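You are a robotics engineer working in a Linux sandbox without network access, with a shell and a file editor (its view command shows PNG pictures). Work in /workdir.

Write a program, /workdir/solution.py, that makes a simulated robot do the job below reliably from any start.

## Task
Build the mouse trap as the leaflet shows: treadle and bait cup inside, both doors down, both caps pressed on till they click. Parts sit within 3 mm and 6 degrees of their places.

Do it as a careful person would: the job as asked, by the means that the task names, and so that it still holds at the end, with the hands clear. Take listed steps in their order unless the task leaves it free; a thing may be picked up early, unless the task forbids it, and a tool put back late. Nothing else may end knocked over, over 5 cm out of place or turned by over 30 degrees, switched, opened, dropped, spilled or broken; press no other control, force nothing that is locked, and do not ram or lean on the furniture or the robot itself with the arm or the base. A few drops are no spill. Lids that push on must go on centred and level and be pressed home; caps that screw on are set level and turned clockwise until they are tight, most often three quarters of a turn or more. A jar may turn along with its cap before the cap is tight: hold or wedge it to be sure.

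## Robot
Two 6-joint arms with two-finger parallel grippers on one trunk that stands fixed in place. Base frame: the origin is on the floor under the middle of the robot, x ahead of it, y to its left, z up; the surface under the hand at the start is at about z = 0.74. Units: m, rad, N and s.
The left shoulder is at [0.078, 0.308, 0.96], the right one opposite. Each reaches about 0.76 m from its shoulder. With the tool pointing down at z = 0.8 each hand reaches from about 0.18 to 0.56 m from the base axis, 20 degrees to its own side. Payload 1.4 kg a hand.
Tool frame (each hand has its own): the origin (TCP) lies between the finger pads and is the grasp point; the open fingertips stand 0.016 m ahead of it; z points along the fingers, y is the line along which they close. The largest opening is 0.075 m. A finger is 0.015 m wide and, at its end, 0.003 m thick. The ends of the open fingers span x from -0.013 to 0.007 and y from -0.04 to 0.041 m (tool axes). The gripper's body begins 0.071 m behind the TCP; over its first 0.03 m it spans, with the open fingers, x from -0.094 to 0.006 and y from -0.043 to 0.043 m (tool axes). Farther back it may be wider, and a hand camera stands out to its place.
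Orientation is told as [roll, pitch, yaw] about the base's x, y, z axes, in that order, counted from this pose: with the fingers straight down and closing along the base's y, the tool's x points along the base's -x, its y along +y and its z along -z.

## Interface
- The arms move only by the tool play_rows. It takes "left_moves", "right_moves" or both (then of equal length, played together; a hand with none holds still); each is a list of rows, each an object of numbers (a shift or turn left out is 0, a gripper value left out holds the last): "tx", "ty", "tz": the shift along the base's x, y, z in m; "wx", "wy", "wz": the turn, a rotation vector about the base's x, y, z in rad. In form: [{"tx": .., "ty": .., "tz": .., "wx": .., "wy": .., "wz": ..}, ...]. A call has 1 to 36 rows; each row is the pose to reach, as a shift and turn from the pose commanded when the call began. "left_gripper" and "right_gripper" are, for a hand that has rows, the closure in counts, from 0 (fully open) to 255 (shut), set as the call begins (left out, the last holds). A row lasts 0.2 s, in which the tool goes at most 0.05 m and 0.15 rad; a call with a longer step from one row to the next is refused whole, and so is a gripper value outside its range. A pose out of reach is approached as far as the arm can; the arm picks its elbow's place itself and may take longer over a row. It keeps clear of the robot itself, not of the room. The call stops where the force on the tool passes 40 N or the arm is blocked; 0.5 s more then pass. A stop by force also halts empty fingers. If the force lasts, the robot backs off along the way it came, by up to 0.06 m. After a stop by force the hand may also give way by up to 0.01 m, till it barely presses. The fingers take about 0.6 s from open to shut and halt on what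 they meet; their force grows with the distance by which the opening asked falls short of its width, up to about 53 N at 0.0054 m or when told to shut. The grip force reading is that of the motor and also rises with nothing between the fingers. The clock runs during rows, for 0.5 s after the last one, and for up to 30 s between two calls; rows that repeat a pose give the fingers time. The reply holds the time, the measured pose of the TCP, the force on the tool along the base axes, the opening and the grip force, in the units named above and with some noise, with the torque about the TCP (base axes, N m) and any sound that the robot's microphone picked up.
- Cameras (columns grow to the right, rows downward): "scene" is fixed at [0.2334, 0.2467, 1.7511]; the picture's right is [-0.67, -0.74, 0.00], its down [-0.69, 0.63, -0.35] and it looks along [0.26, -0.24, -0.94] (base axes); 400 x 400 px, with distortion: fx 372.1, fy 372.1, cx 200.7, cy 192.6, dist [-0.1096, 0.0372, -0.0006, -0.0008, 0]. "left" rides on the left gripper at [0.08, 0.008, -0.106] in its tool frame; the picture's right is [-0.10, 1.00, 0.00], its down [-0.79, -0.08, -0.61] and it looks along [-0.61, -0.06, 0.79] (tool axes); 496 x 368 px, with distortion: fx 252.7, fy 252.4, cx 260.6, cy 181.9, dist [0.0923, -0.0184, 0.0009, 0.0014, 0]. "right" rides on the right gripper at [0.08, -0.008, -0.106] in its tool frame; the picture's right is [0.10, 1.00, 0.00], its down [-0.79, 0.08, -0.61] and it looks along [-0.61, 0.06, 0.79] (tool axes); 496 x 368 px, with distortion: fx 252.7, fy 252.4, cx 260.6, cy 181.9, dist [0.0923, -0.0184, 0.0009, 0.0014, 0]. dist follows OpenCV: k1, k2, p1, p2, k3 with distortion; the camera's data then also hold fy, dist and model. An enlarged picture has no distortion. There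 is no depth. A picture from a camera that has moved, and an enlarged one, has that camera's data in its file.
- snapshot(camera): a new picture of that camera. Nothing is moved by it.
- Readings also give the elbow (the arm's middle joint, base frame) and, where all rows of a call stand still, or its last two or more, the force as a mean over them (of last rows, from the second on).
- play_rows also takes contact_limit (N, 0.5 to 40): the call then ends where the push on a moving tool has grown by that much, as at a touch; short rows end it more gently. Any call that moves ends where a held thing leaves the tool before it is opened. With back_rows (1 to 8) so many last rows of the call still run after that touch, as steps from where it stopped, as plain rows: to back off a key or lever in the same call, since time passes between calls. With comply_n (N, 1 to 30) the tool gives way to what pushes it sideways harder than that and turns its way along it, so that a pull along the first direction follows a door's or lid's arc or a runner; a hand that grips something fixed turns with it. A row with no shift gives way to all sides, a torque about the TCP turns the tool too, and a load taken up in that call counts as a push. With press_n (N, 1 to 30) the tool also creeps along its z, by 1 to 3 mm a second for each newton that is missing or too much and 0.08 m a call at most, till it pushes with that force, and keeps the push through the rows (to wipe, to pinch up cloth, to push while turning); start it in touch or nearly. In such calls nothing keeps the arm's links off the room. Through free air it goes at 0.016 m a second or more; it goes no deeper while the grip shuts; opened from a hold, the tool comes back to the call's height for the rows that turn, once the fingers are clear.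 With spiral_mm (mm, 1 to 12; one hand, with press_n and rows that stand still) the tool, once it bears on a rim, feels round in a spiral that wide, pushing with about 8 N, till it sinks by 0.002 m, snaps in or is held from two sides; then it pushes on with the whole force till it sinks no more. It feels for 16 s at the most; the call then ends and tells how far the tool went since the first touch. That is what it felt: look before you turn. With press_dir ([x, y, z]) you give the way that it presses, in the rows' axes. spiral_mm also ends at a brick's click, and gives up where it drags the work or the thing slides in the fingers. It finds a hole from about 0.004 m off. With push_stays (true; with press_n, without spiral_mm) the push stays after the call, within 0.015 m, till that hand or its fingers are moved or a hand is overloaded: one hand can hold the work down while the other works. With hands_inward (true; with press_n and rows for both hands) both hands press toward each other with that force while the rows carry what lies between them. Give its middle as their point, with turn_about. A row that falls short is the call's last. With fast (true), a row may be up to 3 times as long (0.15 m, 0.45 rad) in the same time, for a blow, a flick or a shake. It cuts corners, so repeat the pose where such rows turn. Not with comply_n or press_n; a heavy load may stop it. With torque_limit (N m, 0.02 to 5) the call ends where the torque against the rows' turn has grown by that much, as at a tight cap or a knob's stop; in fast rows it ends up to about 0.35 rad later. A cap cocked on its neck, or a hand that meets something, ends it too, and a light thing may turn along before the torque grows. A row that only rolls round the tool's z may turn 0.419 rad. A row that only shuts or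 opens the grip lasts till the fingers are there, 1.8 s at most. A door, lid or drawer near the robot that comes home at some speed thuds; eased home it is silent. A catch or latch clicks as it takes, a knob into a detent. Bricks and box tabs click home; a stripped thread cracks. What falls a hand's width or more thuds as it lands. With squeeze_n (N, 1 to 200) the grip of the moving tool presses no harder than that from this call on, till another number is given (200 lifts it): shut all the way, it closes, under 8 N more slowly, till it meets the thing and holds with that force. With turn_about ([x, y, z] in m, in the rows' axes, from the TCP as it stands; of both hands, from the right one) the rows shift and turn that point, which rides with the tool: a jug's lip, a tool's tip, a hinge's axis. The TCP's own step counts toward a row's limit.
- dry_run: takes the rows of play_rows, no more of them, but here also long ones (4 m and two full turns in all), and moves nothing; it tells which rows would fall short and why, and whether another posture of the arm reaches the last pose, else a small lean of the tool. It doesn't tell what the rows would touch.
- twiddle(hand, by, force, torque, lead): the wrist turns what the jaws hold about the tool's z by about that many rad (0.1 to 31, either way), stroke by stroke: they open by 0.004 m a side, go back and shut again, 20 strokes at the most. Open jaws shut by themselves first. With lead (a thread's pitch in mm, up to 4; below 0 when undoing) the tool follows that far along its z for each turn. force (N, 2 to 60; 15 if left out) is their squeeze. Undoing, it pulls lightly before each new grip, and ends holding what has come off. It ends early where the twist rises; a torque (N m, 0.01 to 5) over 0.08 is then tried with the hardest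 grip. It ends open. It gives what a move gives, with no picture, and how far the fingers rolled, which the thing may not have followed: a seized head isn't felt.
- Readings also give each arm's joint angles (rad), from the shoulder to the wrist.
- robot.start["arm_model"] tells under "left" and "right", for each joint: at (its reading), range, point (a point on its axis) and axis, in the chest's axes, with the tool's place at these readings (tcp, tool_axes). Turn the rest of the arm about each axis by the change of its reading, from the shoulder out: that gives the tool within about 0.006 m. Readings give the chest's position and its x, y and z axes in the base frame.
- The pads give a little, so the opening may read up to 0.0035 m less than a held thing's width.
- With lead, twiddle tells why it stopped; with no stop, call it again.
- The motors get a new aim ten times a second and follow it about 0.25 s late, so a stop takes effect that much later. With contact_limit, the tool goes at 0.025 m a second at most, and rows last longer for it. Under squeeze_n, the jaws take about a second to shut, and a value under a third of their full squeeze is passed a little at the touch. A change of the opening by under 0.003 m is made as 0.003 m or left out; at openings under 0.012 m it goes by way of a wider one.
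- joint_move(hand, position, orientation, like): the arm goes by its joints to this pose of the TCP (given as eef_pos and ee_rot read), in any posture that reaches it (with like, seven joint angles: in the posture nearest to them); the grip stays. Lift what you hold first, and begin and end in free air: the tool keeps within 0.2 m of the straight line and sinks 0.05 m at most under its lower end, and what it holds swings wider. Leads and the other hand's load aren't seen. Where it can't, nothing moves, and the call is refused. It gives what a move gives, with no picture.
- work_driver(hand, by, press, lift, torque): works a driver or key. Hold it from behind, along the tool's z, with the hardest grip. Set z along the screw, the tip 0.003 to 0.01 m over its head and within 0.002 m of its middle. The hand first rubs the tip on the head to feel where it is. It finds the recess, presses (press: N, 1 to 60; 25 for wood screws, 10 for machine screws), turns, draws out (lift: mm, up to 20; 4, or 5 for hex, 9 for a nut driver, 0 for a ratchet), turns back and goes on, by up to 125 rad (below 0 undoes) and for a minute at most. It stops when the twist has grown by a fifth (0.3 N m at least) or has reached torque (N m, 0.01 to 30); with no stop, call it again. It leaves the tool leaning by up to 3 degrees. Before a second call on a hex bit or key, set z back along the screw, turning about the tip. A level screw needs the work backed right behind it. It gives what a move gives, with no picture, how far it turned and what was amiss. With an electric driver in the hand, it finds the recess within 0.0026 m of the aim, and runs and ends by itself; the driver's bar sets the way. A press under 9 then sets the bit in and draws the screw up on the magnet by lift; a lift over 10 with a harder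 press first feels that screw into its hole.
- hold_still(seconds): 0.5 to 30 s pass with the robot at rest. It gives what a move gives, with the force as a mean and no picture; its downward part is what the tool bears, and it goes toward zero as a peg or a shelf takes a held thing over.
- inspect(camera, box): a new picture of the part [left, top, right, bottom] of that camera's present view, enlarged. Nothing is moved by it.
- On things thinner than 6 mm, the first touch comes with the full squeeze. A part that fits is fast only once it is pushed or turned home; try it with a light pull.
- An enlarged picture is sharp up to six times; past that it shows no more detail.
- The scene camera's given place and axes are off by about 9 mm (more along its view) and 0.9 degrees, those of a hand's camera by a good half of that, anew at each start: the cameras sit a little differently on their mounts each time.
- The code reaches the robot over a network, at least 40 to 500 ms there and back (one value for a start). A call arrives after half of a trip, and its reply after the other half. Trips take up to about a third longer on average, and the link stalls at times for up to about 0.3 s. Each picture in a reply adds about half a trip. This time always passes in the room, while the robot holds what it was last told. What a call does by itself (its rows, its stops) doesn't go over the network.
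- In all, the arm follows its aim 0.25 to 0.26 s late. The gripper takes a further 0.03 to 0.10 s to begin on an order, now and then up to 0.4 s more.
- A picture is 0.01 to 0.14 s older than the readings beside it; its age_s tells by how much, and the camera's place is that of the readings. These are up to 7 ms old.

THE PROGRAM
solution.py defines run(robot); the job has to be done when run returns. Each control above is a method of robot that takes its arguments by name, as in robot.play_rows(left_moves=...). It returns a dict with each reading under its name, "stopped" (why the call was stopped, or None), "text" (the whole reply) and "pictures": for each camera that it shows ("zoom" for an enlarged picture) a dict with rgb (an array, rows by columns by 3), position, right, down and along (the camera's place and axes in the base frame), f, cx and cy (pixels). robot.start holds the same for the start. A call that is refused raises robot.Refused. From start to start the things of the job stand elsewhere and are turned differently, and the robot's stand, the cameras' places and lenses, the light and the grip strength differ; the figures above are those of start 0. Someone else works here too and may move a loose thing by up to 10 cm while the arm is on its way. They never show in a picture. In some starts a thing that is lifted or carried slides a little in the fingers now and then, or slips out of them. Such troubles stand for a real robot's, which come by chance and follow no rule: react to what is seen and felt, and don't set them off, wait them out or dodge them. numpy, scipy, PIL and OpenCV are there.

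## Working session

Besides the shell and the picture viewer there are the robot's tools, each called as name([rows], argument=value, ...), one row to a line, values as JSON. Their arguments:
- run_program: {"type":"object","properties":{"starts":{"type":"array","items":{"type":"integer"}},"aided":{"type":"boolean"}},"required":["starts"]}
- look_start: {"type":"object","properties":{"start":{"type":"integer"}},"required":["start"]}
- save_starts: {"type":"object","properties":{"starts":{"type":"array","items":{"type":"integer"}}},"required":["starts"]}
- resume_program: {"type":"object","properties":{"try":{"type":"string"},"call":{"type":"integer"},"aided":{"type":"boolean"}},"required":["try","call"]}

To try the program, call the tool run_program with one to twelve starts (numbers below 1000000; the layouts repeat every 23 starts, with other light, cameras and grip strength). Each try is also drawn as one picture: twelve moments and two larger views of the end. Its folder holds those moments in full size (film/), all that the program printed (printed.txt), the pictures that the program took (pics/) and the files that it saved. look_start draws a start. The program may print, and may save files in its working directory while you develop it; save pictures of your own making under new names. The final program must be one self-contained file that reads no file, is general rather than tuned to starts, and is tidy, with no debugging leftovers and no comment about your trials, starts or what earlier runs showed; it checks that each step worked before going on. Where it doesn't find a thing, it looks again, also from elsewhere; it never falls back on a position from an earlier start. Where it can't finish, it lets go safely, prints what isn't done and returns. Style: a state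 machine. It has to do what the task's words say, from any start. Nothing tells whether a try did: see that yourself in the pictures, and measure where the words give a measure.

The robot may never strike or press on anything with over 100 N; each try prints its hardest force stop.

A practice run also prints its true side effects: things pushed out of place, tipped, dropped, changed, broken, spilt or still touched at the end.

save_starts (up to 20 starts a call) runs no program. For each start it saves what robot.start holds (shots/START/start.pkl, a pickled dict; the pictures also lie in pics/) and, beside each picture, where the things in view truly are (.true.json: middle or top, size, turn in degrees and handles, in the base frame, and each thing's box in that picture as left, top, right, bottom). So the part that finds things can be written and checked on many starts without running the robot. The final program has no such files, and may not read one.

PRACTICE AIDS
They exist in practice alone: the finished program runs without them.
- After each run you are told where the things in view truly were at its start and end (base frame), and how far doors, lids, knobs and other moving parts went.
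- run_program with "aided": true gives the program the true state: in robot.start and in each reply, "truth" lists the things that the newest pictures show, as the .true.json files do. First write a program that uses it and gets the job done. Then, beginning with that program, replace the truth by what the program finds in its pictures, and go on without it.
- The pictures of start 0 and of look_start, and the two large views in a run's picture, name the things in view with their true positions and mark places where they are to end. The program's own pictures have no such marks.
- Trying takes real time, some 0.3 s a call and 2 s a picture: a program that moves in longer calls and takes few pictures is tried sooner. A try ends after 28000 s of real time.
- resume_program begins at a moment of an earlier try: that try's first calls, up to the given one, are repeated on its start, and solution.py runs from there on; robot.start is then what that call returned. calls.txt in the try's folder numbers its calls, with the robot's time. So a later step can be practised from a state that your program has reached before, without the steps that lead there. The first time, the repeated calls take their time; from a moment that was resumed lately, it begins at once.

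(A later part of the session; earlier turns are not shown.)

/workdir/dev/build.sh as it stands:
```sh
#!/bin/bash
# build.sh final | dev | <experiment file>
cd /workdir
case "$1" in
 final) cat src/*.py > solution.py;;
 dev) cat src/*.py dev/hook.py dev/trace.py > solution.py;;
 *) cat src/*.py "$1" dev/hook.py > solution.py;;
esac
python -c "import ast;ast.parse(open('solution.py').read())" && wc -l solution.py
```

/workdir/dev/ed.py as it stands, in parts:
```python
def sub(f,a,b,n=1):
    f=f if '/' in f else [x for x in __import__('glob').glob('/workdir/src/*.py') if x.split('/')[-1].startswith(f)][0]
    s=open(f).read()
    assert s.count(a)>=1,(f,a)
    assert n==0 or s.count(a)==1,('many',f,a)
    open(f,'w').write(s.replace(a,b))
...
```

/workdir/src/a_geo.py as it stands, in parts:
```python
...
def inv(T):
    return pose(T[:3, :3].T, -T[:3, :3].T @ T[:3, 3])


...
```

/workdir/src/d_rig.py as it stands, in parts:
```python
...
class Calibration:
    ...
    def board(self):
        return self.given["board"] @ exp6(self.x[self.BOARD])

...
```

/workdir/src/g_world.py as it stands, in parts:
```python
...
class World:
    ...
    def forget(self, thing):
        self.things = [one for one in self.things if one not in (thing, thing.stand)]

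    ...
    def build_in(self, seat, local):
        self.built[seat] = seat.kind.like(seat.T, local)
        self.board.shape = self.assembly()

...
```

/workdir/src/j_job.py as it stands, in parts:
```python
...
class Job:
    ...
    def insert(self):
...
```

```bash
cd /workdir; cat dev/hook.py dev/trace.py dev/t7.py dev/wl.py dev/lib.py dev/n.sh dev/ed.py; sed -n 185,325p src/b_shape.py
```

```text
# ======================================================== development hook (not part of the final program)
import pickle as _pk, os as _os, time as _tm, traceback as _tb
np.set_printoptions(precision=4, suppress=True, linewidth=200)
class _Rec:
    def __init__(s, robot):
        s._r = robot; s.start = robot.start; s.Refused = robot.Refused; s.n = 0; s.truth = robot.start.get('truth')
        s.f = open('log.pks', 'wb'); s._put('start', {}, robot.start)
    def _put(s, name, k, r):
        if isinstance(r, dict):
            r = dict(r); r['pictures'] = {c: {**p, 'rgb': cv2.imencode('.png', p['rgb'], [cv2.IMWRITE_PNG_COMPRESSION, 1])[1].tobytes()} for c, p in r.get('pictures', {}).items()}
        _pk.dump((name, k, r), s.f); s.f.flush()
    def __getattr__(s, name):
        def call(**k):
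            s.n += 1; _G['n'] = s.n
            try: r = getattr(s._r, name)(**k)
            except s.Refused as e:
                s._put(name, k, 'refused: ' + str(e)); note('REFUSED', name, e); raise
            s._put(name, k, r)
            if r.get('truth'): s.truth = r['truth']
            if 'time' in r: _G['t'] = r['time']
            if r.get('stopped'): note('STOP', r['stopped'][:110])
            extra = {a: b for a, b in r.items() if not a.startswith(('left_', 'right_', 'chest', 'stop', 'time', 'text', 'pictures', 'truth')) and 'times; it has' not in a and 'joints allow' not in a and a != 'taken'}
            if extra: note('EXTRA', str(extra)[:300])
            return r
        return call
_G = {'n': 0, 't': 0, 'f': None, 'k': 0}
def note(*a):
    if _G['f'] is None: _G['f'] = open('notes.txt', 'w')
    print('[%d %.0fs]' % (_G['n'], _G['t']), *a, file=_G['f'], flush=True)
def mmdeg(T):
    d = log6(T) if np.ndim(T) == 2 else T
    return '(%.2f %.2f %.2f | %.2f %.2f %.2f)' % (*(d[:3] / MM), *(d[3:] / DEG))
_run = run
def run(robot):
    t0 = _tm.process_time()
    try: _run(robot if isinstance(robot, _Rec) or type(robot).__name__ == "Replay" else _Rec(robot))
    except Exception:
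        note(_tb.format_exc()); print(_tb.format_exc()[-600:])
    print('calls', _G['n'], 'cpu %.0f' % (_tm.process_time() - t0))

# ---- tracing
import functools as _ft
_G['shots'] = []; _G['truth'] = {}
def _draw(view, shape, T, screens, T0=None):
    im = np.ascontiguousarray(np.clip(view.rgb[:, :, ::-1] * 1.4, 0, 255).astype(np.uint8))
    i, X_, uv, n, _ = outline(view, shape, T, screens)
    for p, m in zip(uv, n):
        t = np.array([-m[1], m[0]]) * 0.7
        cv2.line(im, tuple(np.rint((p - t) * 16).astype(int).tolist()), tuple(np.rint((p + t) * 16).astype(int).tolist()), (255, 0, 255), 1, cv2.LINE_AA, 4)
    return np.ascontiguousarray(im[::-1, ::-1])
_fit = fit
def fit(views, shape, T, prior, screens=(), widths=(4, 2.5, 1.5, 1), mean=None):
    m = _fit(views, shape, T, prior, screens, widths, mean)
    m.dbg = (views, shape, screens, T if mean is None else mean); _G['last'] = m
    return m
_best = best_of
def best_of(ms):
    m = _best(ms); _G['last'] = m; _G['all'] = ms
    return m
def _shot(tag):
    m = _G.get('last')
    if m is None: return ''
    views, shape, screens, mean = m.dbg
    _os.makedirs('ov', exist_ok=True); _G['k'] += 1
    im = _draw(views[0], shape, m.T, screens)
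    cv2.putText(im, '%d c%d %s q%.2f' % (_G['k'], _G['n'], tag, m.quality), (4, 16), 0, 0.5, (0, 255, 255), 1, cv2.LINE_AA)
    cv2.imwrite('ov/%03d.jpg' % _G['k'], im, [cv2.IMWRITE_JPEG_QUALITY, 88])
    sd = np.sqrt(np.diag(np.linalg.inv(m.information)))
    return '#%d q%.2f n%d d%s sd(%.1f %.1f %.1f|%.1f %.1f %.1f)' % (_G['k'], m.quality, m.count, mmdeg(inv(mean) @ m.T), *(sd[:3] / MM), *(sd[3:] / DEG))
def _wrap(cls, name, after):
    f = getattr(cls, name)
    @_ft.wraps(f)
    def g(self, *a, **k):
        r = f(self, *a, **k); after(self, r, *a, **k); return r
    setattr(cls, name, g)
def _truth(job_robot, kind, T):
    c = [t for t in (job_robot.truth or []) if t['name'].split()[-1] == kind.name]
    if not c: return ''
    p = apply(T, kind.shape.middle)
    t = min(c, key=lambda t: np.hypot(*(p[:2] - t['centre'][:2]))); f = 360 / kind.folds
    return ' truth%s yaw%.0f' % (np.round((p - t['centre']) / MM, 1), (yaw_of(T) / DEG - t['yaw'] + f / 2) % f - f / 2)
_wrap(Eyes, 'measure_fingers', lambda s, r, h, reach: note(' fingers', _shot('fingers')))
_wrap(Eyes, 'measure_board', lambda s, r, h, *a, **k: note(' board', _shot('board'), 'FAIL' if r is None else _truth(s.robot, BOARD, r)))
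_wrap(Eyes, 'measure_loose', lambda s, r, h, th, *a: th.kind is BOARD or note(' loose', _shot('loose'), 'FAIL' if r is None else _truth(s.robot, th.kind, r)))
_wrap(Eyes, 'measure_held', lambda s, r, h: note(' held', _shot('held'), 'w%.1f' % (h.width / MM), _truth(s.robot, h.load.kind, h.tool() @ h.hold)))
_wrap(Eyes, 'sees_seated', lambda s, r, h, seat, local: note(' built', seat.kind.name, _shot('built'), 'ok' if r else 'FAIL'))
_wrap(Weave, 'fit', lambda s, r, *a: _G.update(last=r))
_wrap(Eyes, 'find_board', lambda s, r, *a: note(' scene board', r and _truth(s.robot, BOARD, s.world.board.T)))
_wrap(Eyes, 'take_stock', lambda s, r, *a: note(' stock', [t.kind.name + _truth(s.robot, t.kind, t.T) for t in s.world.of(*PARTS)], 'missing', [k.name for k in s.world.missing()]))
_wrap(World, 'forget', lambda s, r, th: note(' forget', th.kind.name))
_wrap(Hand, 'settle', lambda s, r, T, via=(): note(' settle', mmdeg(np.r_[s.tool()[:3, 3] - T[:3, 3], log6(inv(T) @ s.tool())[3:]]), 'looks', s.looks))
_wrap(Hand, 'descend', lambda s, r, T: note(' descend %.1f' % (r / MM), mmdeg(np.r_[s.tool()[:3, 3] - T[:3, 3], log6(inv(T) @ s.tool())[3:]]), 'lags', _G['lags'][-8:], 'F', s.force))
_wrap(Hand, 'press', lambda s, r, T, f: note(' press', f, mmdeg(np.r_[s.tool()[:3, 3] - T[:3, 3], log6(inv(T) @ s.tool())[3:]]), 'F', s.force, s.heard))
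_G['lags'] = []
_wrap(Hand, 'play', lambda s, r, *a, **k: _G['lags'].append(round(float(s.tool()[2, 3] - s.aimed()[2, 3]) / MM, 1)))
_wrap(Hand, 'grip', lambda s, r, w, *a: note(' grip %.1f -> %.1f' % (w / MM, s.width / MM)))
_rd = Hand.read
def _read(s, reply):
    _rd(s, reply); s.force = reply.get(s.name + '_ft_force')
Hand.read = _read
_wrap(Job, 'sight_goal', lambda s, r, **k: note('  off', mmdeg(inv(s.goal) @ s.place.hand.tool() @ s.place.hand.hold), 'side %.2f up %.2f' % tuple(np.array(s.off_goal()) / MM), 'F', s.place.hand.force))
def _mv(s, r):
    if r: note('MOVE', r[0].thing.kind.name, r[0].hand.name, 'lean %.0f' % (np.arccos(-r[0].grip.G[2, 2]) / DEG), 'w%.0f' % (r[0].grip.width / MM), 'cost %.1f %.1f' % (r[0].cost, r[1].cost), r[0].T[:2, 3], '->', 'seat' if r[1].seat else r[1].T[:2, 3])
_wrap(Planner, 'next_move', _mv)
def _state(name):
    f = getattr(Job, name)
    @_ft.wraps(f)
    def g(self):
        note(name.upper(), 'cpu %.0f' % _tm.process_time())
        try: return f(self)
        except Trouble as t: note('TROUBLE', t); raise
    setattr(Job, name, g)
import re as _re, inspect as _ins
for _n, _f in list(vars(Job).items()):
    if callable(_f) and _f.__code__.co_argcount == 1 and not hasattr(_f, '__wrapped__') and _n not in ('run', 'off_goal', 'astray') and not _ins.isgeneratorfunction(_f): _state(_n)

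def _hunt(s, r, near, likely=()):
    _os.makedirs('hunts', exist_ok=True); _G['h'] = _G.get('h', 0) + 1
    js = sorted(_G['js'], key=lambda j: -j[0]); _G['js'] = []
    ims = []
    for v in s.views:
        T = js[0][2] if js else None
        im = _draw(v, s.kind.shape, T, s.screens) if T is not None else v.rgb[::-1, ::-1, ::-1].copy()
        c = v.size - v.pixels(apply(v.at, apply(T, s.kind.shape.middle) if r is not None else np.r_[near[:2], 0.76])); h = 250 if r is not None else 480
        ims.append(cv2.resize(window(im, c - h, c + h), (500, 500), interpolation=cv2.INTER_AREA))
    cv2.imwrite('hunts/%d.jpg' % _G['h'], np.hstack(ims))
    _pk.dump(dict(kind=s.kind.name, near=near, likely=likely, T=r, table=(t := s.sights[0].table).cells, things=[(th.kind.name, th.T) for th in _G['job'].world.things[1:]], built=[(st.kind.name, T) for st, T in _G['job'].world.built.items()],
        sights=[dict(png=cv2.imencode('.png', g.view.rgb)[1].tobytes(), blind=cv2.imencode('.png', g.view.blind)[1].tobytes(), f=g.view.f, centre=g.view.centre, camera=g.camera) for g in s.sights]), open('hunts/%d.pkl' % _G['h'], 'wb'))
    note(' HUNTED', _G['h'], s.kind.name, [(round(float(j[0])), round(float(j[1]), 2)) for j in js[:4]], 'NONE' if r is None else 'at %s up %s low %.1f' % (r[:3, 3].round(3), r[2, :3].round(2), (lowest(s.kind.shape, r) - TABLE_Z) / MM) + _truth(_G['job'].robot, s.kind, r))
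_G['js'] = []
_wrap(Hunt, 'judged', lambda s, r, T: _G['js'].append(r))
_wrap(Hunt, 'search', _hunt)
_wrap(Job, '__init__', lambda s, r, robot: _G.update(job=s))
exec(open('/workdir/dev/wl.py').read())
S=[int(a) for a in sys.argv[1:]] or range(23)
for s in S:
    W,hands,P,cal=world(s);out='';t0=time.time();n=0
    while W.open_seats() and n<25:
        for x in hands: x.q=REST.copy();x.load=None
        n+=1;mv=P.next_move()
        if not mv: out+=' STUCK at '+W.open_seats()[0].kind.name;break
        a,b=mv;th=a.thing;h=a.hand;o=[x for x in hands if x is not h][0]
        rt='';h.width=a.opening
        if W.route(h,a.way[-1],o) is None: rt+='!a'
        h.q=a.way[-1]-cal.error(h.name,a.way[-1]);h.load=th;h.hold=inv(a.grip.after.G);h.width=a.grip.width
        if W.route(h,b.way[-1],o) is None: rt+='!b'
        out+=' %s:%s%.0f%s%s%s'%(th.kind.name[:3],h.name[0].upper(),np.arccos(-a.grip.G[2,2])/DEG,'s'*(a.grip.after is not a.grip),'(%.1f,%.1f)'%(a.cost,b.cost) if max(a.cost,b.cost)>1.2 else '',rt)
        th.stand=None
        if b.seat: W.build_in(th,b.seat,inv(W.board.T)@b.T)
        else:
            out+='>[%.2f %.2f %.0f]'%(*b.T[:2,3],yaw_of(inv(a.T)@b.T)/DEG)
            if th is W.board: out+='from[%.2f %.2f]'%tuple(a.T[:2,3]);th.T=b.T;P.board_moves+=1
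            else: th.T=b.T
    print(s,'%.0fs'%(time.time()-t0),out,flush=True)
exec(open('/workdir/dev/lib.py').read())
K={k.name:k for k in PARTS+(BOARD,LEAFLET)}
class R: pass
def world(s):
    d=pickle.load(open(f'/workdir/dev/sv/{s}.pkl','rb'));r=R();r.start=d['start'];cal=Calibration(np.eye(4));hands=[Hand(r,n,cal) for n in SIDE]
    for h in hands: h.q=REST.copy()
    W=World();f=f'/workdir/dev/sv/{s}.room'
    if not os.path.exists(f):
        w=View(d['whole']);tb=Table();tb.take_in(w,w.T);v=stitched(d['whole'],d['tiles']);si=Sight(v,v.T,tb);L=si.search(LEAFLET);si.cover(LEAFLET.shape,L);B=si.search(BOARD)
        tB=truepose([t for t in d['things'] if 'board' in t['name']][0]);T=inv(v.T)@B
        m=fit([v],BOARD.shape,T,belief(15,1),widths=(4,3,2,1.2,1));cam=tB@inv(m.T);tb=Table();tb.take_in(w,cam)
        pickle.dump((tb.cells,Sight(v,cam,tb).search(LEAFLET)),open(f,'wb'))
    cells,L=pickle.load(open(f,'rb'));W.table.include(cells);W.add(LEAFLET,L)
    for t in d['things']:
        k=K.get(t['name'].split()[-1])
        if k and k is not LEAFLET:
            th=W.add(k,truepose(t))
            if k is BOARD: W.board=th
    return W,hands,Planner(W,hands),cal
import os
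os.environ["OMP_NUM_THREADS"]=os.environ["OPENBLAS_NUM_THREADS"]="1"
import glob
for _f in sorted(glob.glob('/workdir/src/*.py'))+['/workdir/dev/dbg.py']: exec(compile(open(_f).read(),_f,'exec'))
#!/bin/bash
# n.sh RUN N : the last N notes
f=$(ls -d /workdir/runs/*$1 | tail -1)
tail -n ${2:-20} $f/notes.txt | sed -E 's/ sd\([^)]*\)//; s/ cpu [0-9]+//' | cut -c1-${3:-170}
def sub(f,a,b,n=1):
    f=f if '/' in f else [x for x in __import__('glob').glob('/workdir/src/*.py') if x.split('/')[-1].startswith(f)][0]
    s=open(f).read()
    assert s.count(a)>=1,(f,a)
    assert n==0 or s.count(a)==1,('many',f,a)
    open(f,'w').write(s.replace(a,b))
def between(f,a,b,new):
    f=f if '/' in f else [x for x in __import__('glob').glob('/workdir/src/*.py') if x.split('/')[-1].startswith(f)][0]
    s=open(f).read();i=s.index(a);j=s.index(b,i) if b else len(s)
    open(f,'w').write(s[:i]+new+s[j:])
    return s.done()


def treadle_shape():
    s = Shape(2.0, YELLOW)
    s.box((-26, 26), (-19, 19), (4, 5.5))
    s.box((-10, 12), (-2, 2), (5.5, 28), 0.6)
    s.box((20, 25), (-10, 10), (0, 4), weight=0)
    s.cue = GREY
    s.lathe((AXLE_X, -22, 2), Y, [(2, 0), (2, 44)])
    return s.done()


def cup_shape():
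    s = Shape(2.0, GREY)
    s.lathe((0, 0, 0), Z, [(11, 0), (12, 1.2), (12, 23.8)])
    s.circle((0, 0, 23.8), Z, 9.9)
    return s.done()


def guide_shape():
    s = Shape(3.0, GREEN)
    for b in (-1, 1):
        s.box((-8, 8), (b * 32.2, b * 36.4), (0, GUIDE_TOP))
        s.box((-8, 8), (b * 36.4, b * 52), (0, 9.6))
        s.circle((0, b * 44, 9.6), Z, 3.4)
        s.box((b * 4.2, b * 8), (-26.2, 26.2), (57.8, GUIDE_TOP))
        for a in (-1, 1):
            s.box((a * 4.2, a * 8), (b * 26.2, b * 32.2), (0, GUIDE_TOP))
    return s.done()


def tunnel_shape():
    s = Shape(3.0, GREY)
    x, y, z, r = 68.8, 26.7, 58.3, 1.25
    s.box((-70, 70), (-28, 28), (56.8, TUNNEL_TOP), weight=0)
    for b in (-1, 1):
        s.box((-70, 70), (b * 25.3, b * 28), (0, TUNNEL_TOP), weight=0)
        s.rod((3 - x, b * y, z - 0.3), (x - 3, b * y, z - 0.3), r, 0.5)
        s.rod((3 - x, b * y, r), (x - 3, b * y, r), r, 0.5)
        s.rod((b * x, 3 - y, z), (b * x, y - 3, z), r, 2)
        for a in (-1, 1):
            s.rod((a * x, b * y, 3), (a * x, b * y, z - 3), r, 1.2)
    s.step = MESH
    for k in np.arange(-10, 11):
        s.wire((k * MESH, -2.5 * MESH, 58.55), (k * MESH, 2.5 * MESH, 58.55), X)
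    for k in np.arange(-2.5, 3):
        s.wire((-10 * MESH, k * MESH, 58.55), (10 * MESH, k * MESH, 58.55), Y)
    s.step = 3.0
    for b in (-1, 1):
        s.wire((b * (x + MESH), 3 - y, z), (b * (x + MESH), y - 3, z), X, -2)
    return s.done(depth=1.3)


def door_shape():
    s = Shape(3.0, GREY)
    s.box((-1.05, 1.05), (-31, 31), (0, 88), weight=0.6)
    s.cue, s.step = RED, 2.0
    s.box((-5.95, 5.95), (-19.7, 19.7), (86.6, 102), 1.3)
    return s.done()


def handle_shape():
    s = Shape(2.5, GREY)
    s.box((-9, 9), (-53, 53), (0, PLATE_TOP))
    for b in (-1, 1):
        s.circle((0, b * POST_Y, PLATE_TOP), Z, 3.76)
        s.rod((0, b * 22, 5), (0, b * 22, 26.5), 1.9)
        s.lathe((0, b * 22, PLATE_TOP), Z, [(1.9, 0), (1.9, 28)], seen=False)
    s.cue = PLAIN
    s.lathe((0, -17, 31.9), Y, [(6.45, 0), (6.45, 34)])
    return s.done()


def cap_shape():
    s = Shape(1.5, BLACK)
    s.lathe((0, 0, 0), Z, [(7.5, 0), (7.5, 13), (4, 16)])
    return s.done()


def rack_shape():
    """The part of the rack that is round one door, in that door's frame."""
    s = Shape()
    s.box((-28, 28), (-44, 44), (-6, 25), weight=0)
    return s.done()


def leaflet_shape():
    """The sheet leans back towards +y on a stand; the origin is under the middle of the two."""
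    s = Shape(12.0)
    sheet = [(-210, -96.5, 2), (210, -96.5, 2), (210, 52, 263), (-210, 52, 263)]
    face = unit(np.array([0, -261, 148.5]))
    s.block([corner - depth * face for corner in sheet for depth in (0, 1)], weight=0)
    s.block([(x, y, z) for x in (-205, 205) for y, z in [(-90, 0), (55, 258), (96.5, 0)]], weight=0)
    for a, b in zip(sheet, sheet[1:] + sheet[:1]):
        s.edge(a, b, face, unit(np.cross(np.subtract(b, a), face)) - 0.9 * face)
    return s.done(depth=100)


def frame_shape():
    """The robot's cross bar, its mast and the feet of its arms, in the base frame."""
    s = Shape()
    s.box((-80, 161), (-435, 435), (797, 861), weight=0)
    s.box((-50, 10), (-30, 30), (861, 1500), weight=0)
    for b in (-1, 1):
        s.lathe((60, b * 300, 861), Z, [(45, 0), (45, 130)], seen=False)
    return s.done()


def finger_outline(width):
    """The edges of both fingers that the hand's own camera sees, in the tool frame."""
    s = Shape(1.5, BLACK)
    w = width / MM / 2
    for b in (-1, 1):
        near = [(6.13, b * (w + 2.82), 15.7), (6.35, b * (w + 7.53), -11.1), (6.68, b * (w + 14.29), -28)]
        far = [(-4.68, b * w, 16.1), (-17.2, b * w, 2), (-32.63, b * (w + 1.05), -15)]
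        for k in range(2):
            s.edge(near[k], near[k + 1], X, (-0.6, 0.8 * b, 0))
            s.edge(far[k], far[k + 1], -b * Y, unit(Z - X))
        s.edge((6, b * (w + 0.3), 16.41), (6, b * (w + 2.52), 16.41), X, Z, weight=3)
    return s.done()


@lru_cache(maxsize=None)
def gripper_of(opening, whole):
    s, w = Shape(), opening / 2
    levels = [(16.4, -4.7, 2.9), (-11, -29, 7.6), (-30, -50, 15.5), (-47, -86, 29), (-63, -90, 29)]
    for b in (-1, 1):
        for pair in zip(levels, levels[1:]):
            s.solid([(x, b * y, z) for z, far, thick in pair for x in (far, 6.5) for y in (w, w + thick)])
    s.box((-94, 7), (-50, 50), (-90, -56), weight=0)
    if whole:
        s.lathe((-44, 0, -195), Z, [(32, 0), (32, 105)], seen=False)
        s.box((-20, 80), (-14, 14), (-123, -110), weight=0)
        s.solid([(88 + x, y, -117 + z) for y in (-21, 21) for x, z in [(17, 0), (-17, 0), (0, 17), (0, -17)]])
    return s.done()


def gripper_shape(width, whole=True):
    """Fingers and body in the tool frame; the whole of it also has the wrist and the camera."""
    return gripper_of(2 * round(width / MM / 2), whole)
```

```bash
cd /workdir; python - <<'E'
import sys;sys.path.insert(0,'dev')
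from ed import *
sub('dev/t7.py',"if b.seat: W.build_in(th,b.seat,inv(W.board.T)@b.T)","if b.seat: W.forget(th); W.build_in(b.seat,b.local)")
E
(python dev/t7.py 0 1 2 3 4 5 6 7 8 9 10 11 > /tmp/a.txt 2>&1 & python dev/t7.py 12 13 14 15 16 17 18 19 20 21 22 > /tmp/b.txt 2>&1; wait); cat /tmp/a.txt /tmp/b.txt
```

```text
0 22s  tre:L12>[0.45 0.53 -2] cup:R12>[0.40 -0.40 -45] boa:L30>[0.40 -0.05 0]from[0.53 0.10] tre:L12 cup:R12 gui:L12 gui:L36 tun:L24 doo:R24(1.1,1.4) doo:R24 han:R12 cap:R12 cap:R24
1 23s  han:R12>[0.42 -0.37 -114] boa:L30>[0.42 -0.02 15]from[0.51 0.07] tre:L36s(2.4,0.6)>[0.55 0.18 -29] tre:L24 cup:L12 gui:L36(0.6,1.3) gui:L12 tun:L21s(1.8,0.7) doo:R24 doo:R24(1.1,1.9) han:R12 cap:R24 cap:R12
2 20s  han:R12>[0.42 -0.40 32] boa:R30>[0.40 -0.17 0]from[0.49 0.04] tre:R0 cup:R12 gui:L24 gui:L12>[0.38 0.05 -59] gui:R12 tun:L39s(2.4,1.6) doo:R24 doo:R24 han:R12 cap:R12 cap:R12
3 25s  cap:R12>[0.38 -0.35 -59] boa:L30>[0.35 0.03 0]from[0.56 0.14] tre:R0s(2.3,0.1) cup:L12 gui:L12 gui:L12 tun:L12 doo:R12 doo:R24 han:R12 cap:R12 cap:R12
4 17s  tre:R24 cup:L24 gui:L54(1.6,2.2) gui:L24 tun:L54(2.2,1.4)>[0.65 0.28 27] tun:L36(0.6,1.3) doo:R24 doo:R24(1.1,1.3) han:R42(2.7,2.2) cap:R12 cap:R12
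5 25s  han:R12>[0.40 -0.37 -114] boa:L30>[0.38 -0.07 -30]from[0.54 0.05] tre:L12 cup:L24 gui:L12 gui:L36 tun:L24 doo:R24 doo:R12 han:R12 cap:R12 cap:R12
6 18s  cap:R12>[0.42 -0.30 -83] cap:R12>[0.52 -0.32 -34] boa:L5>[0.40 -0.05 0]from[0.54 0.15] tre:L24 cup:R46(1.2,0.9) gui:L12 gui:L36 tun:L24 doo:R24(1.1,1.4) doo:R24(1.3,1.1) han:L24 cap:R12 cap:R12
7 13s  tre:L36>[0.42 -0.02 35] tre:R12 cup:R12 gui:R12 gui:L54(2.8,1.9)>[0.45 -0.07 -5] gui:R12 tun:R24 doo:R24 doo:R12 han:R12 cap:R12 cap:R12
8 21s  boa:L30>[0.45 0.00 60]from[0.53 0.13] tun:L24>[0.47 0.25 -50] tre:L54(2.3,1.5)>[0.42 -0.22 -66] tre:R12 cup:R12 gui:L12>[0.35 0.25 -81] gui:R46(1.4,1.1) gui:L12 tun:L12 doo:R24(1.1,1.2) doo:R24(1.3,1.7) han:R24 cap:R24 cap:R24
9 16s  han:R12>[0.45 -0.32 -119] boa:L30>[0.40 -0.05 75]from[0.55 0.20] tre:L24 cup:L12 gui:L36 gui:L12 tun:L36 doo:R24 doo:R24(1.3,1.6) han:R12 cap:R12 cap:L12
10 9s  tre:R0 cup:R24 gui:L36 gui:L46(2.2,1.6) tun:R36 doo:R0 STUCK at door
11 18s  han:R24>[0.45 -0.32 -56] cap:R12>[0.45 -0.25 -5] boa:L30>[0.42 -0.05 30]from[0.52 0.21] tre:L24 cup:R12 gui:L36(0.6,1.6) gui:L12 tun:L36 doo:R24 doo:R24(1.3,1.6) han:R12 cap:R12 cap:R12
12 23s  boa:R30>[0.40 -0.02 -30]from[0.52 0.05] tre:L0>[0.40 0.18 -125] tre:L12 cup:L24 gui:L12 gui:L36 tun:L21s(2.1,0.5) doo:R24(1.1,1.6) doo:R24 han:R48(2.9,2.5)>[0.45 -0.35 6] han:R12 cap:R12 cap:R12
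13 26s  cup:L12>[0.38 0.50 51] boa:L5>[0.35 0.05 -30]from[0.52 0.13] tre:R12 cup:L12 gui:L12 gui:L12 tun:L21s(1.9,0.4) doo:R12 doo:R36 han:R12 cap:R12 cap:R24
14 20s  han:R12>[0.45 -0.35 41] cap:L12>[0.45 0.55 65] boa:L30>[0.42 -0.07 0]from[0.53 0.14] tre:L24 cup:L24 gui:L12 gui:L54(1.9,2.5) tun:L36(1.3,0.7) doo:R24(1.1,1.2) doo:R24(1.3,1.1) han:R12 cap:R12 cap:L36(0.5,2.9)
15 30s  tre:L12>[0.45 0.03 27] boa:L5>[0.32 0.00 -15]from[0.45 0.21] tre:L12 cup:L12 gui:L12 gui:L12 tun:L12 doo:R12 doo:R24 han:R12 cap:L12 cap:L36(1.3,1.3)>[0.32 0.25 37] cap:L12
16 18s  cap:R12>[0.42 -0.30 -35] boa:L30>[0.40 -0.07 -15]from[0.52 0.14] tre:L24 cup:L12 gui:L36(0.7,1.3) gui:L12 tun:L24 doo:R24 doo:R24(1.3,1.3) han:L46s(3.4,1.1) cap:R12 cap:R12
17 20s  boa:R30>[0.42 -0.10 15]from[0.54 0.03] tre:R12 cup:L36 gui:L12 gui:L12>[0.35 0.10 -101] gui:R12 tun:L36 doo:R24 doo:R24 han:R12 cap:L24 cap:R12
18 8s  cap:R12>[0.40 -0.60 -64] boa:R30>[0.42 -0.17 -30]from[0.58 -0.16] tre:R0 cup:R12 gui:L36 gui:L46(1.2,1.3) STUCK at tunnel
19 15s  boa:L30>[0.42 -0.17 30]from[0.48 0.18] tre:L46(0.9,1.5) cup:R12 gui:L12>[0.35 0.05 -91] gui:R12 gui:L36 tun:L46(1.9,1.6) doo:R24 doo:R24(1.3,1.1) han:R24(1.4,0.9) cap:R12 cap:L36
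20 16s  boa:L5>[0.40 -0.02 -15]from[0.50 0.09] tre:L12 cup:L12 gui:L12 gui:L36 tun:L15s(1.8,0.5) doo:R24(1.1,1.6) doo:R24(1.3,1.1) han:R0!a!b cap:L12 cap:R12
21 18s  han:R12>[0.45 -0.42 62] boa:L30>[0.40 -0.15 -90]from[0.55 0.15] tre:L24 cup:R12 gui:L24 gui:L12>[0.38 0.08 -95] gui:R12 tun:L39s(2.5,0.9) doo:R24 doo:R24 han:R12 cap:R12 cap:R36(0.7,2.6)
22 17s  tre:R12>[0.42 -0.27 -10] cap:R12>[0.35 -0.22 -19] boa:L5>[0.40 -0.05 -15]from[0.50 0.12] tre:R12 cup:L36 gui:L36 gui:L12 tun:L26s(1.9,0.6) doo:R24 doo:R24(1.3,1.5) han:R12 cap:R12 cap:L12
```

```bash
cd /workdir; dev/build.sh dev; du -sh runs; df -h /workdir | tail -1
```

```text
2741 solution.py
2.9G	runs
/dev/vda        252G  4.8G   77G   6% /
```

run_program(starts=[47,48,49,50], aided=true)

```text
start 47: the program ran to its end; ended at 1145 s after 720 calls; force stops 0; side effects: none; picture: runs/019_start47/film.png
truly, at the start (base frame, m): trap board middle [0.51, 0.072, 0.784], turned 82.0 degrees; trap treadle middle [0.628, 0.241, 0.754], turned 59.0 degrees; bait cup middle [0.503, 0.384, 0.752], turned 97.0 degrees; mesh tunnel middle [0.597, 0.373, 0.77], turned 109.0 degrees; carrying handle middle [0.374, -0.022, 0.759], turned -36.0 degrees; door guide middle [0.39, 0.364, 0.779], turned -103.0 degrees; drop door middle [0.56, -0.251, 0.797], turned -90.0 degrees; door guide middle [0.426, 0.259, 0.779], turned -94.0 degrees; drop door middle [0.56, -0.307, 0.797], turned -90.0 degrees; push cap middle [0.494, -0.17, 0.748], turned -111.0 degrees; push cap middle [0.433, -0.18, 0.748], turned -10.0 degrees
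truly, at the end (base frame, m): trap board middle [0.412, -0.03, 0.784], turned 97.0 degrees; trap treadle middle [0.415, -0.054, 0.768], turned 97.0 degrees; bait cup middle [0.408, 0.008, 0.766], turned 44.0 degrees; mesh tunnel middle [0.412, -0.03, 0.784], turned 97.0 degrees; carrying handle middle [0.413, -0.031, 0.833], turned -83.0 degrees; door guide middle [0.403, 0.048, 0.793], turned -83.0 degrees; drop door middle [0.404, 0.048, 0.805], turned -83.0 degrees; door guide middle [0.421, -0.109, 0.793], turned -83.0 degrees; drop door middle [0.42, -0.109, 0.805], turned -83.0 degrees; push cap middle [0.455, -0.025, 0.827], turned -103.0 degrees; push cap middle [0.369, -0.036, 0.827], turned -3.0 degrees
The trap is built.
calls 720 cpu 102

start 48: the program ran to its end; ended at 1254 s after 843 calls; force stops 0; side effects: none; picture: runs/019_start48/film.png
truly, at the start (base frame, m): trap board middle [0.494, 0.038, 0.784], turned -93.0 degrees; trap treadle middle [0.37, 0.007, 0.754], turned 54.0 degrees; bait cup middle [0.347, 0.084, 0.752], turned -115.0 degrees; mesh tunnel middle [0.585, 0.397, 0.77], turned -88.0 degrees; carrying handle middle [0.404, -0.149, 0.759], turned -122.0 degrees; door guide middle [0.371, 0.378, 0.779], turned -121.0 degrees; drop door middle [0.56, -0.201, 0.797], turned -90.0 degrees; door guide middle [0.397, 0.21, 0.779], turned -74.0 degrees; drop door middle [0.56, -0.257, 0.797], turned -90.0 degrees; push cap middle [0.315, -0.056, 0.748], turned 45.0 degrees
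truly, at the end (base frame, m): trap board middle [0.42, -0.173, 0.784], turned -93.0 degrees; trap treadle middle [0.421, -0.15, 0.768], turned -93.0 degrees; bait cup middle [0.418, -0.211, 0.766], turned -133.0 degrees; mesh tunnel middle [0.42, -0.174, 0.784], turned -93.0 degrees; carrying handle middle [0.419, -0.173, 0.833], turned -93.0 degrees; door guide middle [0.415, -0.252, 0.793], turned 87.0 degrees; drop door middle [0.416, -0.252, 0.805], turned -93.0 degrees; door guide middle [0.424, -0.094, 0.793], turned -93.0 degrees; drop door middle [0.423, -0.094, 0.805], turned -93.0 degrees; push cap middle [0.463, -0.175, 0.827], turned -159.0 degrees; push cap middle [0.377, -0.17, 0.827], turned 11.0 degrees
carry: the guide has slipped out of the fingers
carry: the guide has slipped out of the fingers
The trap is built.
calls 843 cpu 184

start 49: the program ran to its end; ended at 941 s after 713 calls; force stops 0; side effects: none; picture: runs/019_start49/film.png
truly, at the start (base frame, m): trap board middle [0.565, 0.14, 0.784], turned 91.0 degrees; trap treadle middle [0.508, -0.081, 0.754], turned -98.0 degrees; bait cup middle [0.375, 0.313, 0.752], turned 7.0 degrees; mesh tunnel middle [0.516, 0.342, 0.77], turned -6.0 degrees; carrying handle middle [0.323, -0.15, 0.759], turned 126.0 degrees; door guide middle [0.347, 0.404, 0.779], turned -54.0 degrees; drop door middle [0.51, -0.201, 0.797], turned -90.0 degrees; door guide middle [0.33, 0.254, 0.779], turned -96.0 degrees; drop door middle [0.51, -0.257, 0.797], turned -90.0 degrees; push cap middle [0.444, -0.117, 0.748], turned 127.0 degrees; push cap middle [0.333, -0.039, 0.748], turned -16.0 degrees
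truly, at the end (base frame, m): trap board middle [0.35, 0.039, 0.784], turned 91.0 degrees; trap treadle middle [0.351, 0.016, 0.768], turned 91.0 degrees; bait cup middle [0.35, 0.077, 0.766], turned -65.0 degrees; mesh tunnel middle [0.351, 0.039, 0.784], turned -89.0 degrees; carrying handle middle [0.349, 0.039, 0.833], turned 91.0 degrees; door guide middle [0.348, 0.118, 0.793], turned -89.0 degrees; drop door middle [0.349, 0.118, 0.805], turned -89.0 degrees; door guide middle [0.352, -0.04, 0.793], turned -89.0 degrees; drop door middle [0.352, -0.04, 0.805], turned -89.0 degrees; push cap middle [0.307, 0.038, 0.827], turned 116.0 degrees; push cap middle [0.393, 0.039, 0.827], turned -29.0 degrees
carry: the treadle has slipped out of the fingers
The trap is built.
calls 713 cpu 117

start 50: the program ran to its end; ended at 1413 s after 1126 calls; force stops 0; side effects: none; picture: runs/019_start50/film.png
truly, at the start (base frame, m): trap board middle [0.436, -0.109, 0.784], turned 84.0 degrees; trap treadle middle [0.411, 0.1, 0.754], turned 48.0 degrees; bait cup middle [0.427, 0.211, 0.752], turned 170.0 degrees; mesh tunnel middle [0.749, 0.229, 0.77], turned 153.0 degrees; carrying handle middle [0.711, -0.396, 0.759], turned 26.0 degrees; door guide middle [0.499, 0.306, 0.779], turned -113.0 degrees; drop door middle [0.56, -0.351, 0.797], turned -90.0 degrees; door guide middle [0.534, 0.121, 0.779], turned -113.0 degrees; push cap middle [0.44, -0.256, 0.748], turned -60.0 degrees; push cap middle [0.356, -0.304, 0.748], turned -29.0 degrees
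truly, at the end (base frame, m): trap board middle [0.44, -0.111, 0.784], turned 83.0 degrees; trap treadle middle [0.438, -0.135, 0.768], turned 84.0 degrees; bait cup middle [0.445, -0.074, 0.766], turned 135.0 degrees; mesh tunnel middle [0.44, -0.112, 0.784], turned 83.0 degrees; carrying handle middle [0.711, -0.396, 0.759], turned 26.0 degrees; door guide middle [0.431, -0.19, 0.793], turned -97.0 degrees; drop door middle [0.432, -0.19, 0.805], turned -96.0 degrees; door guide middle [0.449, -0.033, 0.793], turned -97.0 degrees; drop door middle [0.433, 0.159, 0.744], turned -122.0 degrees; push cap middle [0.44, -0.256, 0.748], turned -60.0 degrees; push cap middle [0.356, -0.304, 0.748], turned -29.0 degrees; mouse trap leaflet middle [0.739, -0.079, 0.873], turned -93.0 degrees
carry: the door has slipped out of the fingers
set_down: the door has slipped out of the fingers
grasp: the fingers do not get down to the door
carry: the board is not seen
carry: the board is not seen
carry: the board is not seen
carry: the board is not seen
carry: the board is not seen
carry: the board is not seen
carry: the door has slipped out of the fingers
carry: the board is not seen
carry: the board is not seen
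carry: the board is not seen
carry: the door has slipped out of the fingers
carry: the board is not seen
Not built in: door, handle, cap, cap
calls 1126 cpu 508
```

```bash
cd /workdir; grep -n -E "MOVE|TROUBLE|HUNTED|STOP|REFUSED|EXTRA|REROUTE|HUNT|RECOVER" runs/019_start50/notes.txt | cut -c1-210 | tail -90
```

```text
30:[60 72s] MOVE treadle right lean 24 w4 cost 0.2 0.2 [0.4029 0.1027] -> seat
69:[102 126s] MOVE cup left lean 24 w24 cost 0.2 0.2 [0.4164 0.2131] -> seat
110:[146 179s] MOVE guide left lean 12 w16 cost 0.0 0.0 [0.4885 0.3097] -> [0.375 0.05 ]
133:[182 226s] MOVE guide right lean 12 w16 cost 0.1 0.0 [0.3729 0.0502] -> seat
174:[226 280s] MOVE guide left lean 24 w16 cost 0.3 0.4 [0.5255 0.1249] -> seat
224:[280 339s] MOVE tunnel left lean 47 w56 cost 3.0 1.2 [0.7399 0.2353] -> seat
276:[365 443s] MOVE door right lean 24 w12 cost 1.1 1.1 [ 0.5561 -0.348 ] -> seat
315:[425 513s] MOVE door right lean 24 w12 cost 1.1 1.2 [ 0.5568 -0.4039] -> seat
327:[445 539s] STOP stopped in row 8 (right hand): the held thing left the tool; the commanded pose is now the measured one
328:[445 539s] TROUBLE the door has slipped out of the fingers
329:[445 539s] RECOVER cpu 46
336:[460 554s] HUNT cpu 50
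340:[496 577s]  HUNTED 1 door [(204, 0.81), (204, 0.8), (203, 0.8), (203, 0.8)] at [ 0.502 -0.349  0.74 ] up [ 1.   -0.05  0.07] low -2.9 truth[-1.   3.1 -0.9] yaw4
342:[496 577s] MOVE door right lean 50 w39 cost 0.5 0.5 [ 0.5019 -0.3486] -> [0.475  0.2432]
358:[519 642s] STOP stopped in row 4 (right hand): the held thing left the tool; the commanded pose is now the measured one
359:[519 642s] EXTRA {'heard': 'thud'}
360:[519 642s] TROUBLE the door has slipped out of the fingers
361:[519 642s] RECOVER cpu 106
368:[536 663s] HUNT cpu 110
372:[573 684s]  HUNTED 2 door [(228, 0.8), (227, 0.8), (227, 0.8), (227, 0.8)] at [0.471 0.232 0.742] up [-0.99  0.03  0.1 ] low 0.0 truth[-10.7   8.2   3. ] yaw1
374:[573 684s] MOVE door left lean 48 w39 cost 0.9 0.9 [0.4706 0.2316] -> seat
383:[589 738s] EXTRA {'the left forearm leant on something, up to 8 N': ''}
384:[590 739s] EXTRA {'the left forearm leant on something, up to 13 N': ''}
386:[590 739s] TROUBLE the fingers do not get down to the door
387:[590 739s] RECOVER cpu 149
388:[591 741s] EXTRA {'the left forearm leant on something, up to 12 N': ''}
394:[607 760s] MOVE door left lean 61 w39 cost 1.0 1.2 [0.4719 0.227 ] -> seat
409:[630 799s] TROUBLE the board is not seen
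410:[630 799s] RECOVER cpu 155
413:[642 805s] REROUTE cpu 158
417:[645 812s] TROUBLE the board is not seen
418:[645 812s] RECOVER cpu 158
421:[658 818s] REROUTE cpu 160
425:[661 825s] TROUBLE the board is not seen
426:[661 825s] RECOVER cpu 160
429:[674 831s] REROUTE cpu 163
441:[694 860s] HUNT cpu 163
445:[731 878s]  HUNTED 3 door [(9, 0.38), (7, 0.37), (0, 0.32), (0, 0.32)] NONE
449:[768 929s]  HUNTED 4 door [(282, 0.79), (281, 0.79), (281, 0.79), (280, 0.79)] at [0.471 0.234 0.74 ] up [-1.   -0.04  0.07] low -2.0 truth[-11.4   7.3  -0.2] yaw1
451:[768 929s] MOVE door left lean 50 w39 cost 2.5 1.1 [0.4714 0.2337] -> seat
458:[784 985s] EXTRA {'the left forearm leant on something, up to 4 N': ''}
465:[789 996s] TROUBLE the board is not seen
466:[789 996s] RECOVER cpu 298
469:[803 1005s] REROUTE cpu 302
473:[806 1013s] TROUBLE the board is not seen
474:[806 1013s] RECOVER cpu 302
477:[819 1020s] REROUTE cpu 305
481:[822 1028s] TROUBLE the board is not seen
482:[822 1028s] RECOVER cpu 305
485:[833 1032s] REROUTE cpu 309
492:[849 1054s] EXTRA {'the left forearm leant on something, up to 10 N': ''}
493:[850 1055s] EXTRA {'the left forearm leant on something, up to 15 N': ''}
496:[851 1056s] EXTRA {'the left forearm leant on something, up to 15 N': ''}
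500:[853 1062s] HUNT cpu 309
504:[890 1081s]  HUNTED 5 door [(276, 0.82), (276, 0.81), (275, 0.81), (275, 0.81)] at [0.481 0.23  0.739] up [-1.    0.04  0.06] low -3.6 truth[-8.   7.5 -2. ] yaw3
506:[890 1081s] MOVE door left lean 62 w39 cost 1.2 6.0 [0.4811 0.2298] -> seat
520:[911 1141s] STOP stopped in row 12 (left hand): the held thing left the tool; the commanded pose is now the measured one
521:[911 1141s] EXTRA {'heard': 'thud'}
522:[911 1141s] TROUBLE the door has slipped out of the fingers
523:[911 1141s] RECOVER cpu 349
530:[926 1156s] HUNT cpu 354
534:[963 1178s]  HUNTED 6 door [(174, 0.81), (1, 0.35), (1, 0.35), (0, 0.3)] at [0.447 0.201 0.738] up [ 1.   -0.03  0.05] low -3.9 truth[-6.6  5.4 -3.2] yaw3
536:[963 1178s] MOVE door left lean 63 w39 cost 1.4 6.2 [0.4465 0.2007] -> seat
551:[985 1240s] TROUBLE the board is not seen
552:[985 1240s] RECOVER cpu 461
555:[997 1246s] REROUTE cpu 464
559:[1000 1253s] TROUBLE the board is not seen
560:[1000 1253s] RECOVER cpu 464
563:[1011 1257s] REROUTE cpu 466
567:[1014 1264s] TROUBLE the board is not seen
568:[1014 1264s] RECOVER cpu 467
571:[1027 1270s] REROUTE cpu 469
574:[1029 1277s] STOP stopped in row 13 (left hand): the held thing left the tool; the commanded pose is now the measured one
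575:[1029 1277s] EXTRA {'heard': 'thud'}
576:[1029 1277s] TROUBLE the door has slipped out of the fingers
577:[1029 1277s] RECOVER cpu 469
584:[1045 1293s] HUNT cpu 473
588:[1082 1314s]  HUNTED 7 door [(275, 0.8), (275, 0.8), (275, 0.8), (274, 0.8)] at [0.45 0.2  0.74] up [-1.    0.06  0.07] low -3.0 truth[-8.1  6.3 -0.3] yaw4
590:[1082 1314s] MOVE door left lean 62 w39 cost 1.1 10.4 [0.45   0.1999] -> seat
607:[1106 1382s] TROUBLE the board is not seen
```

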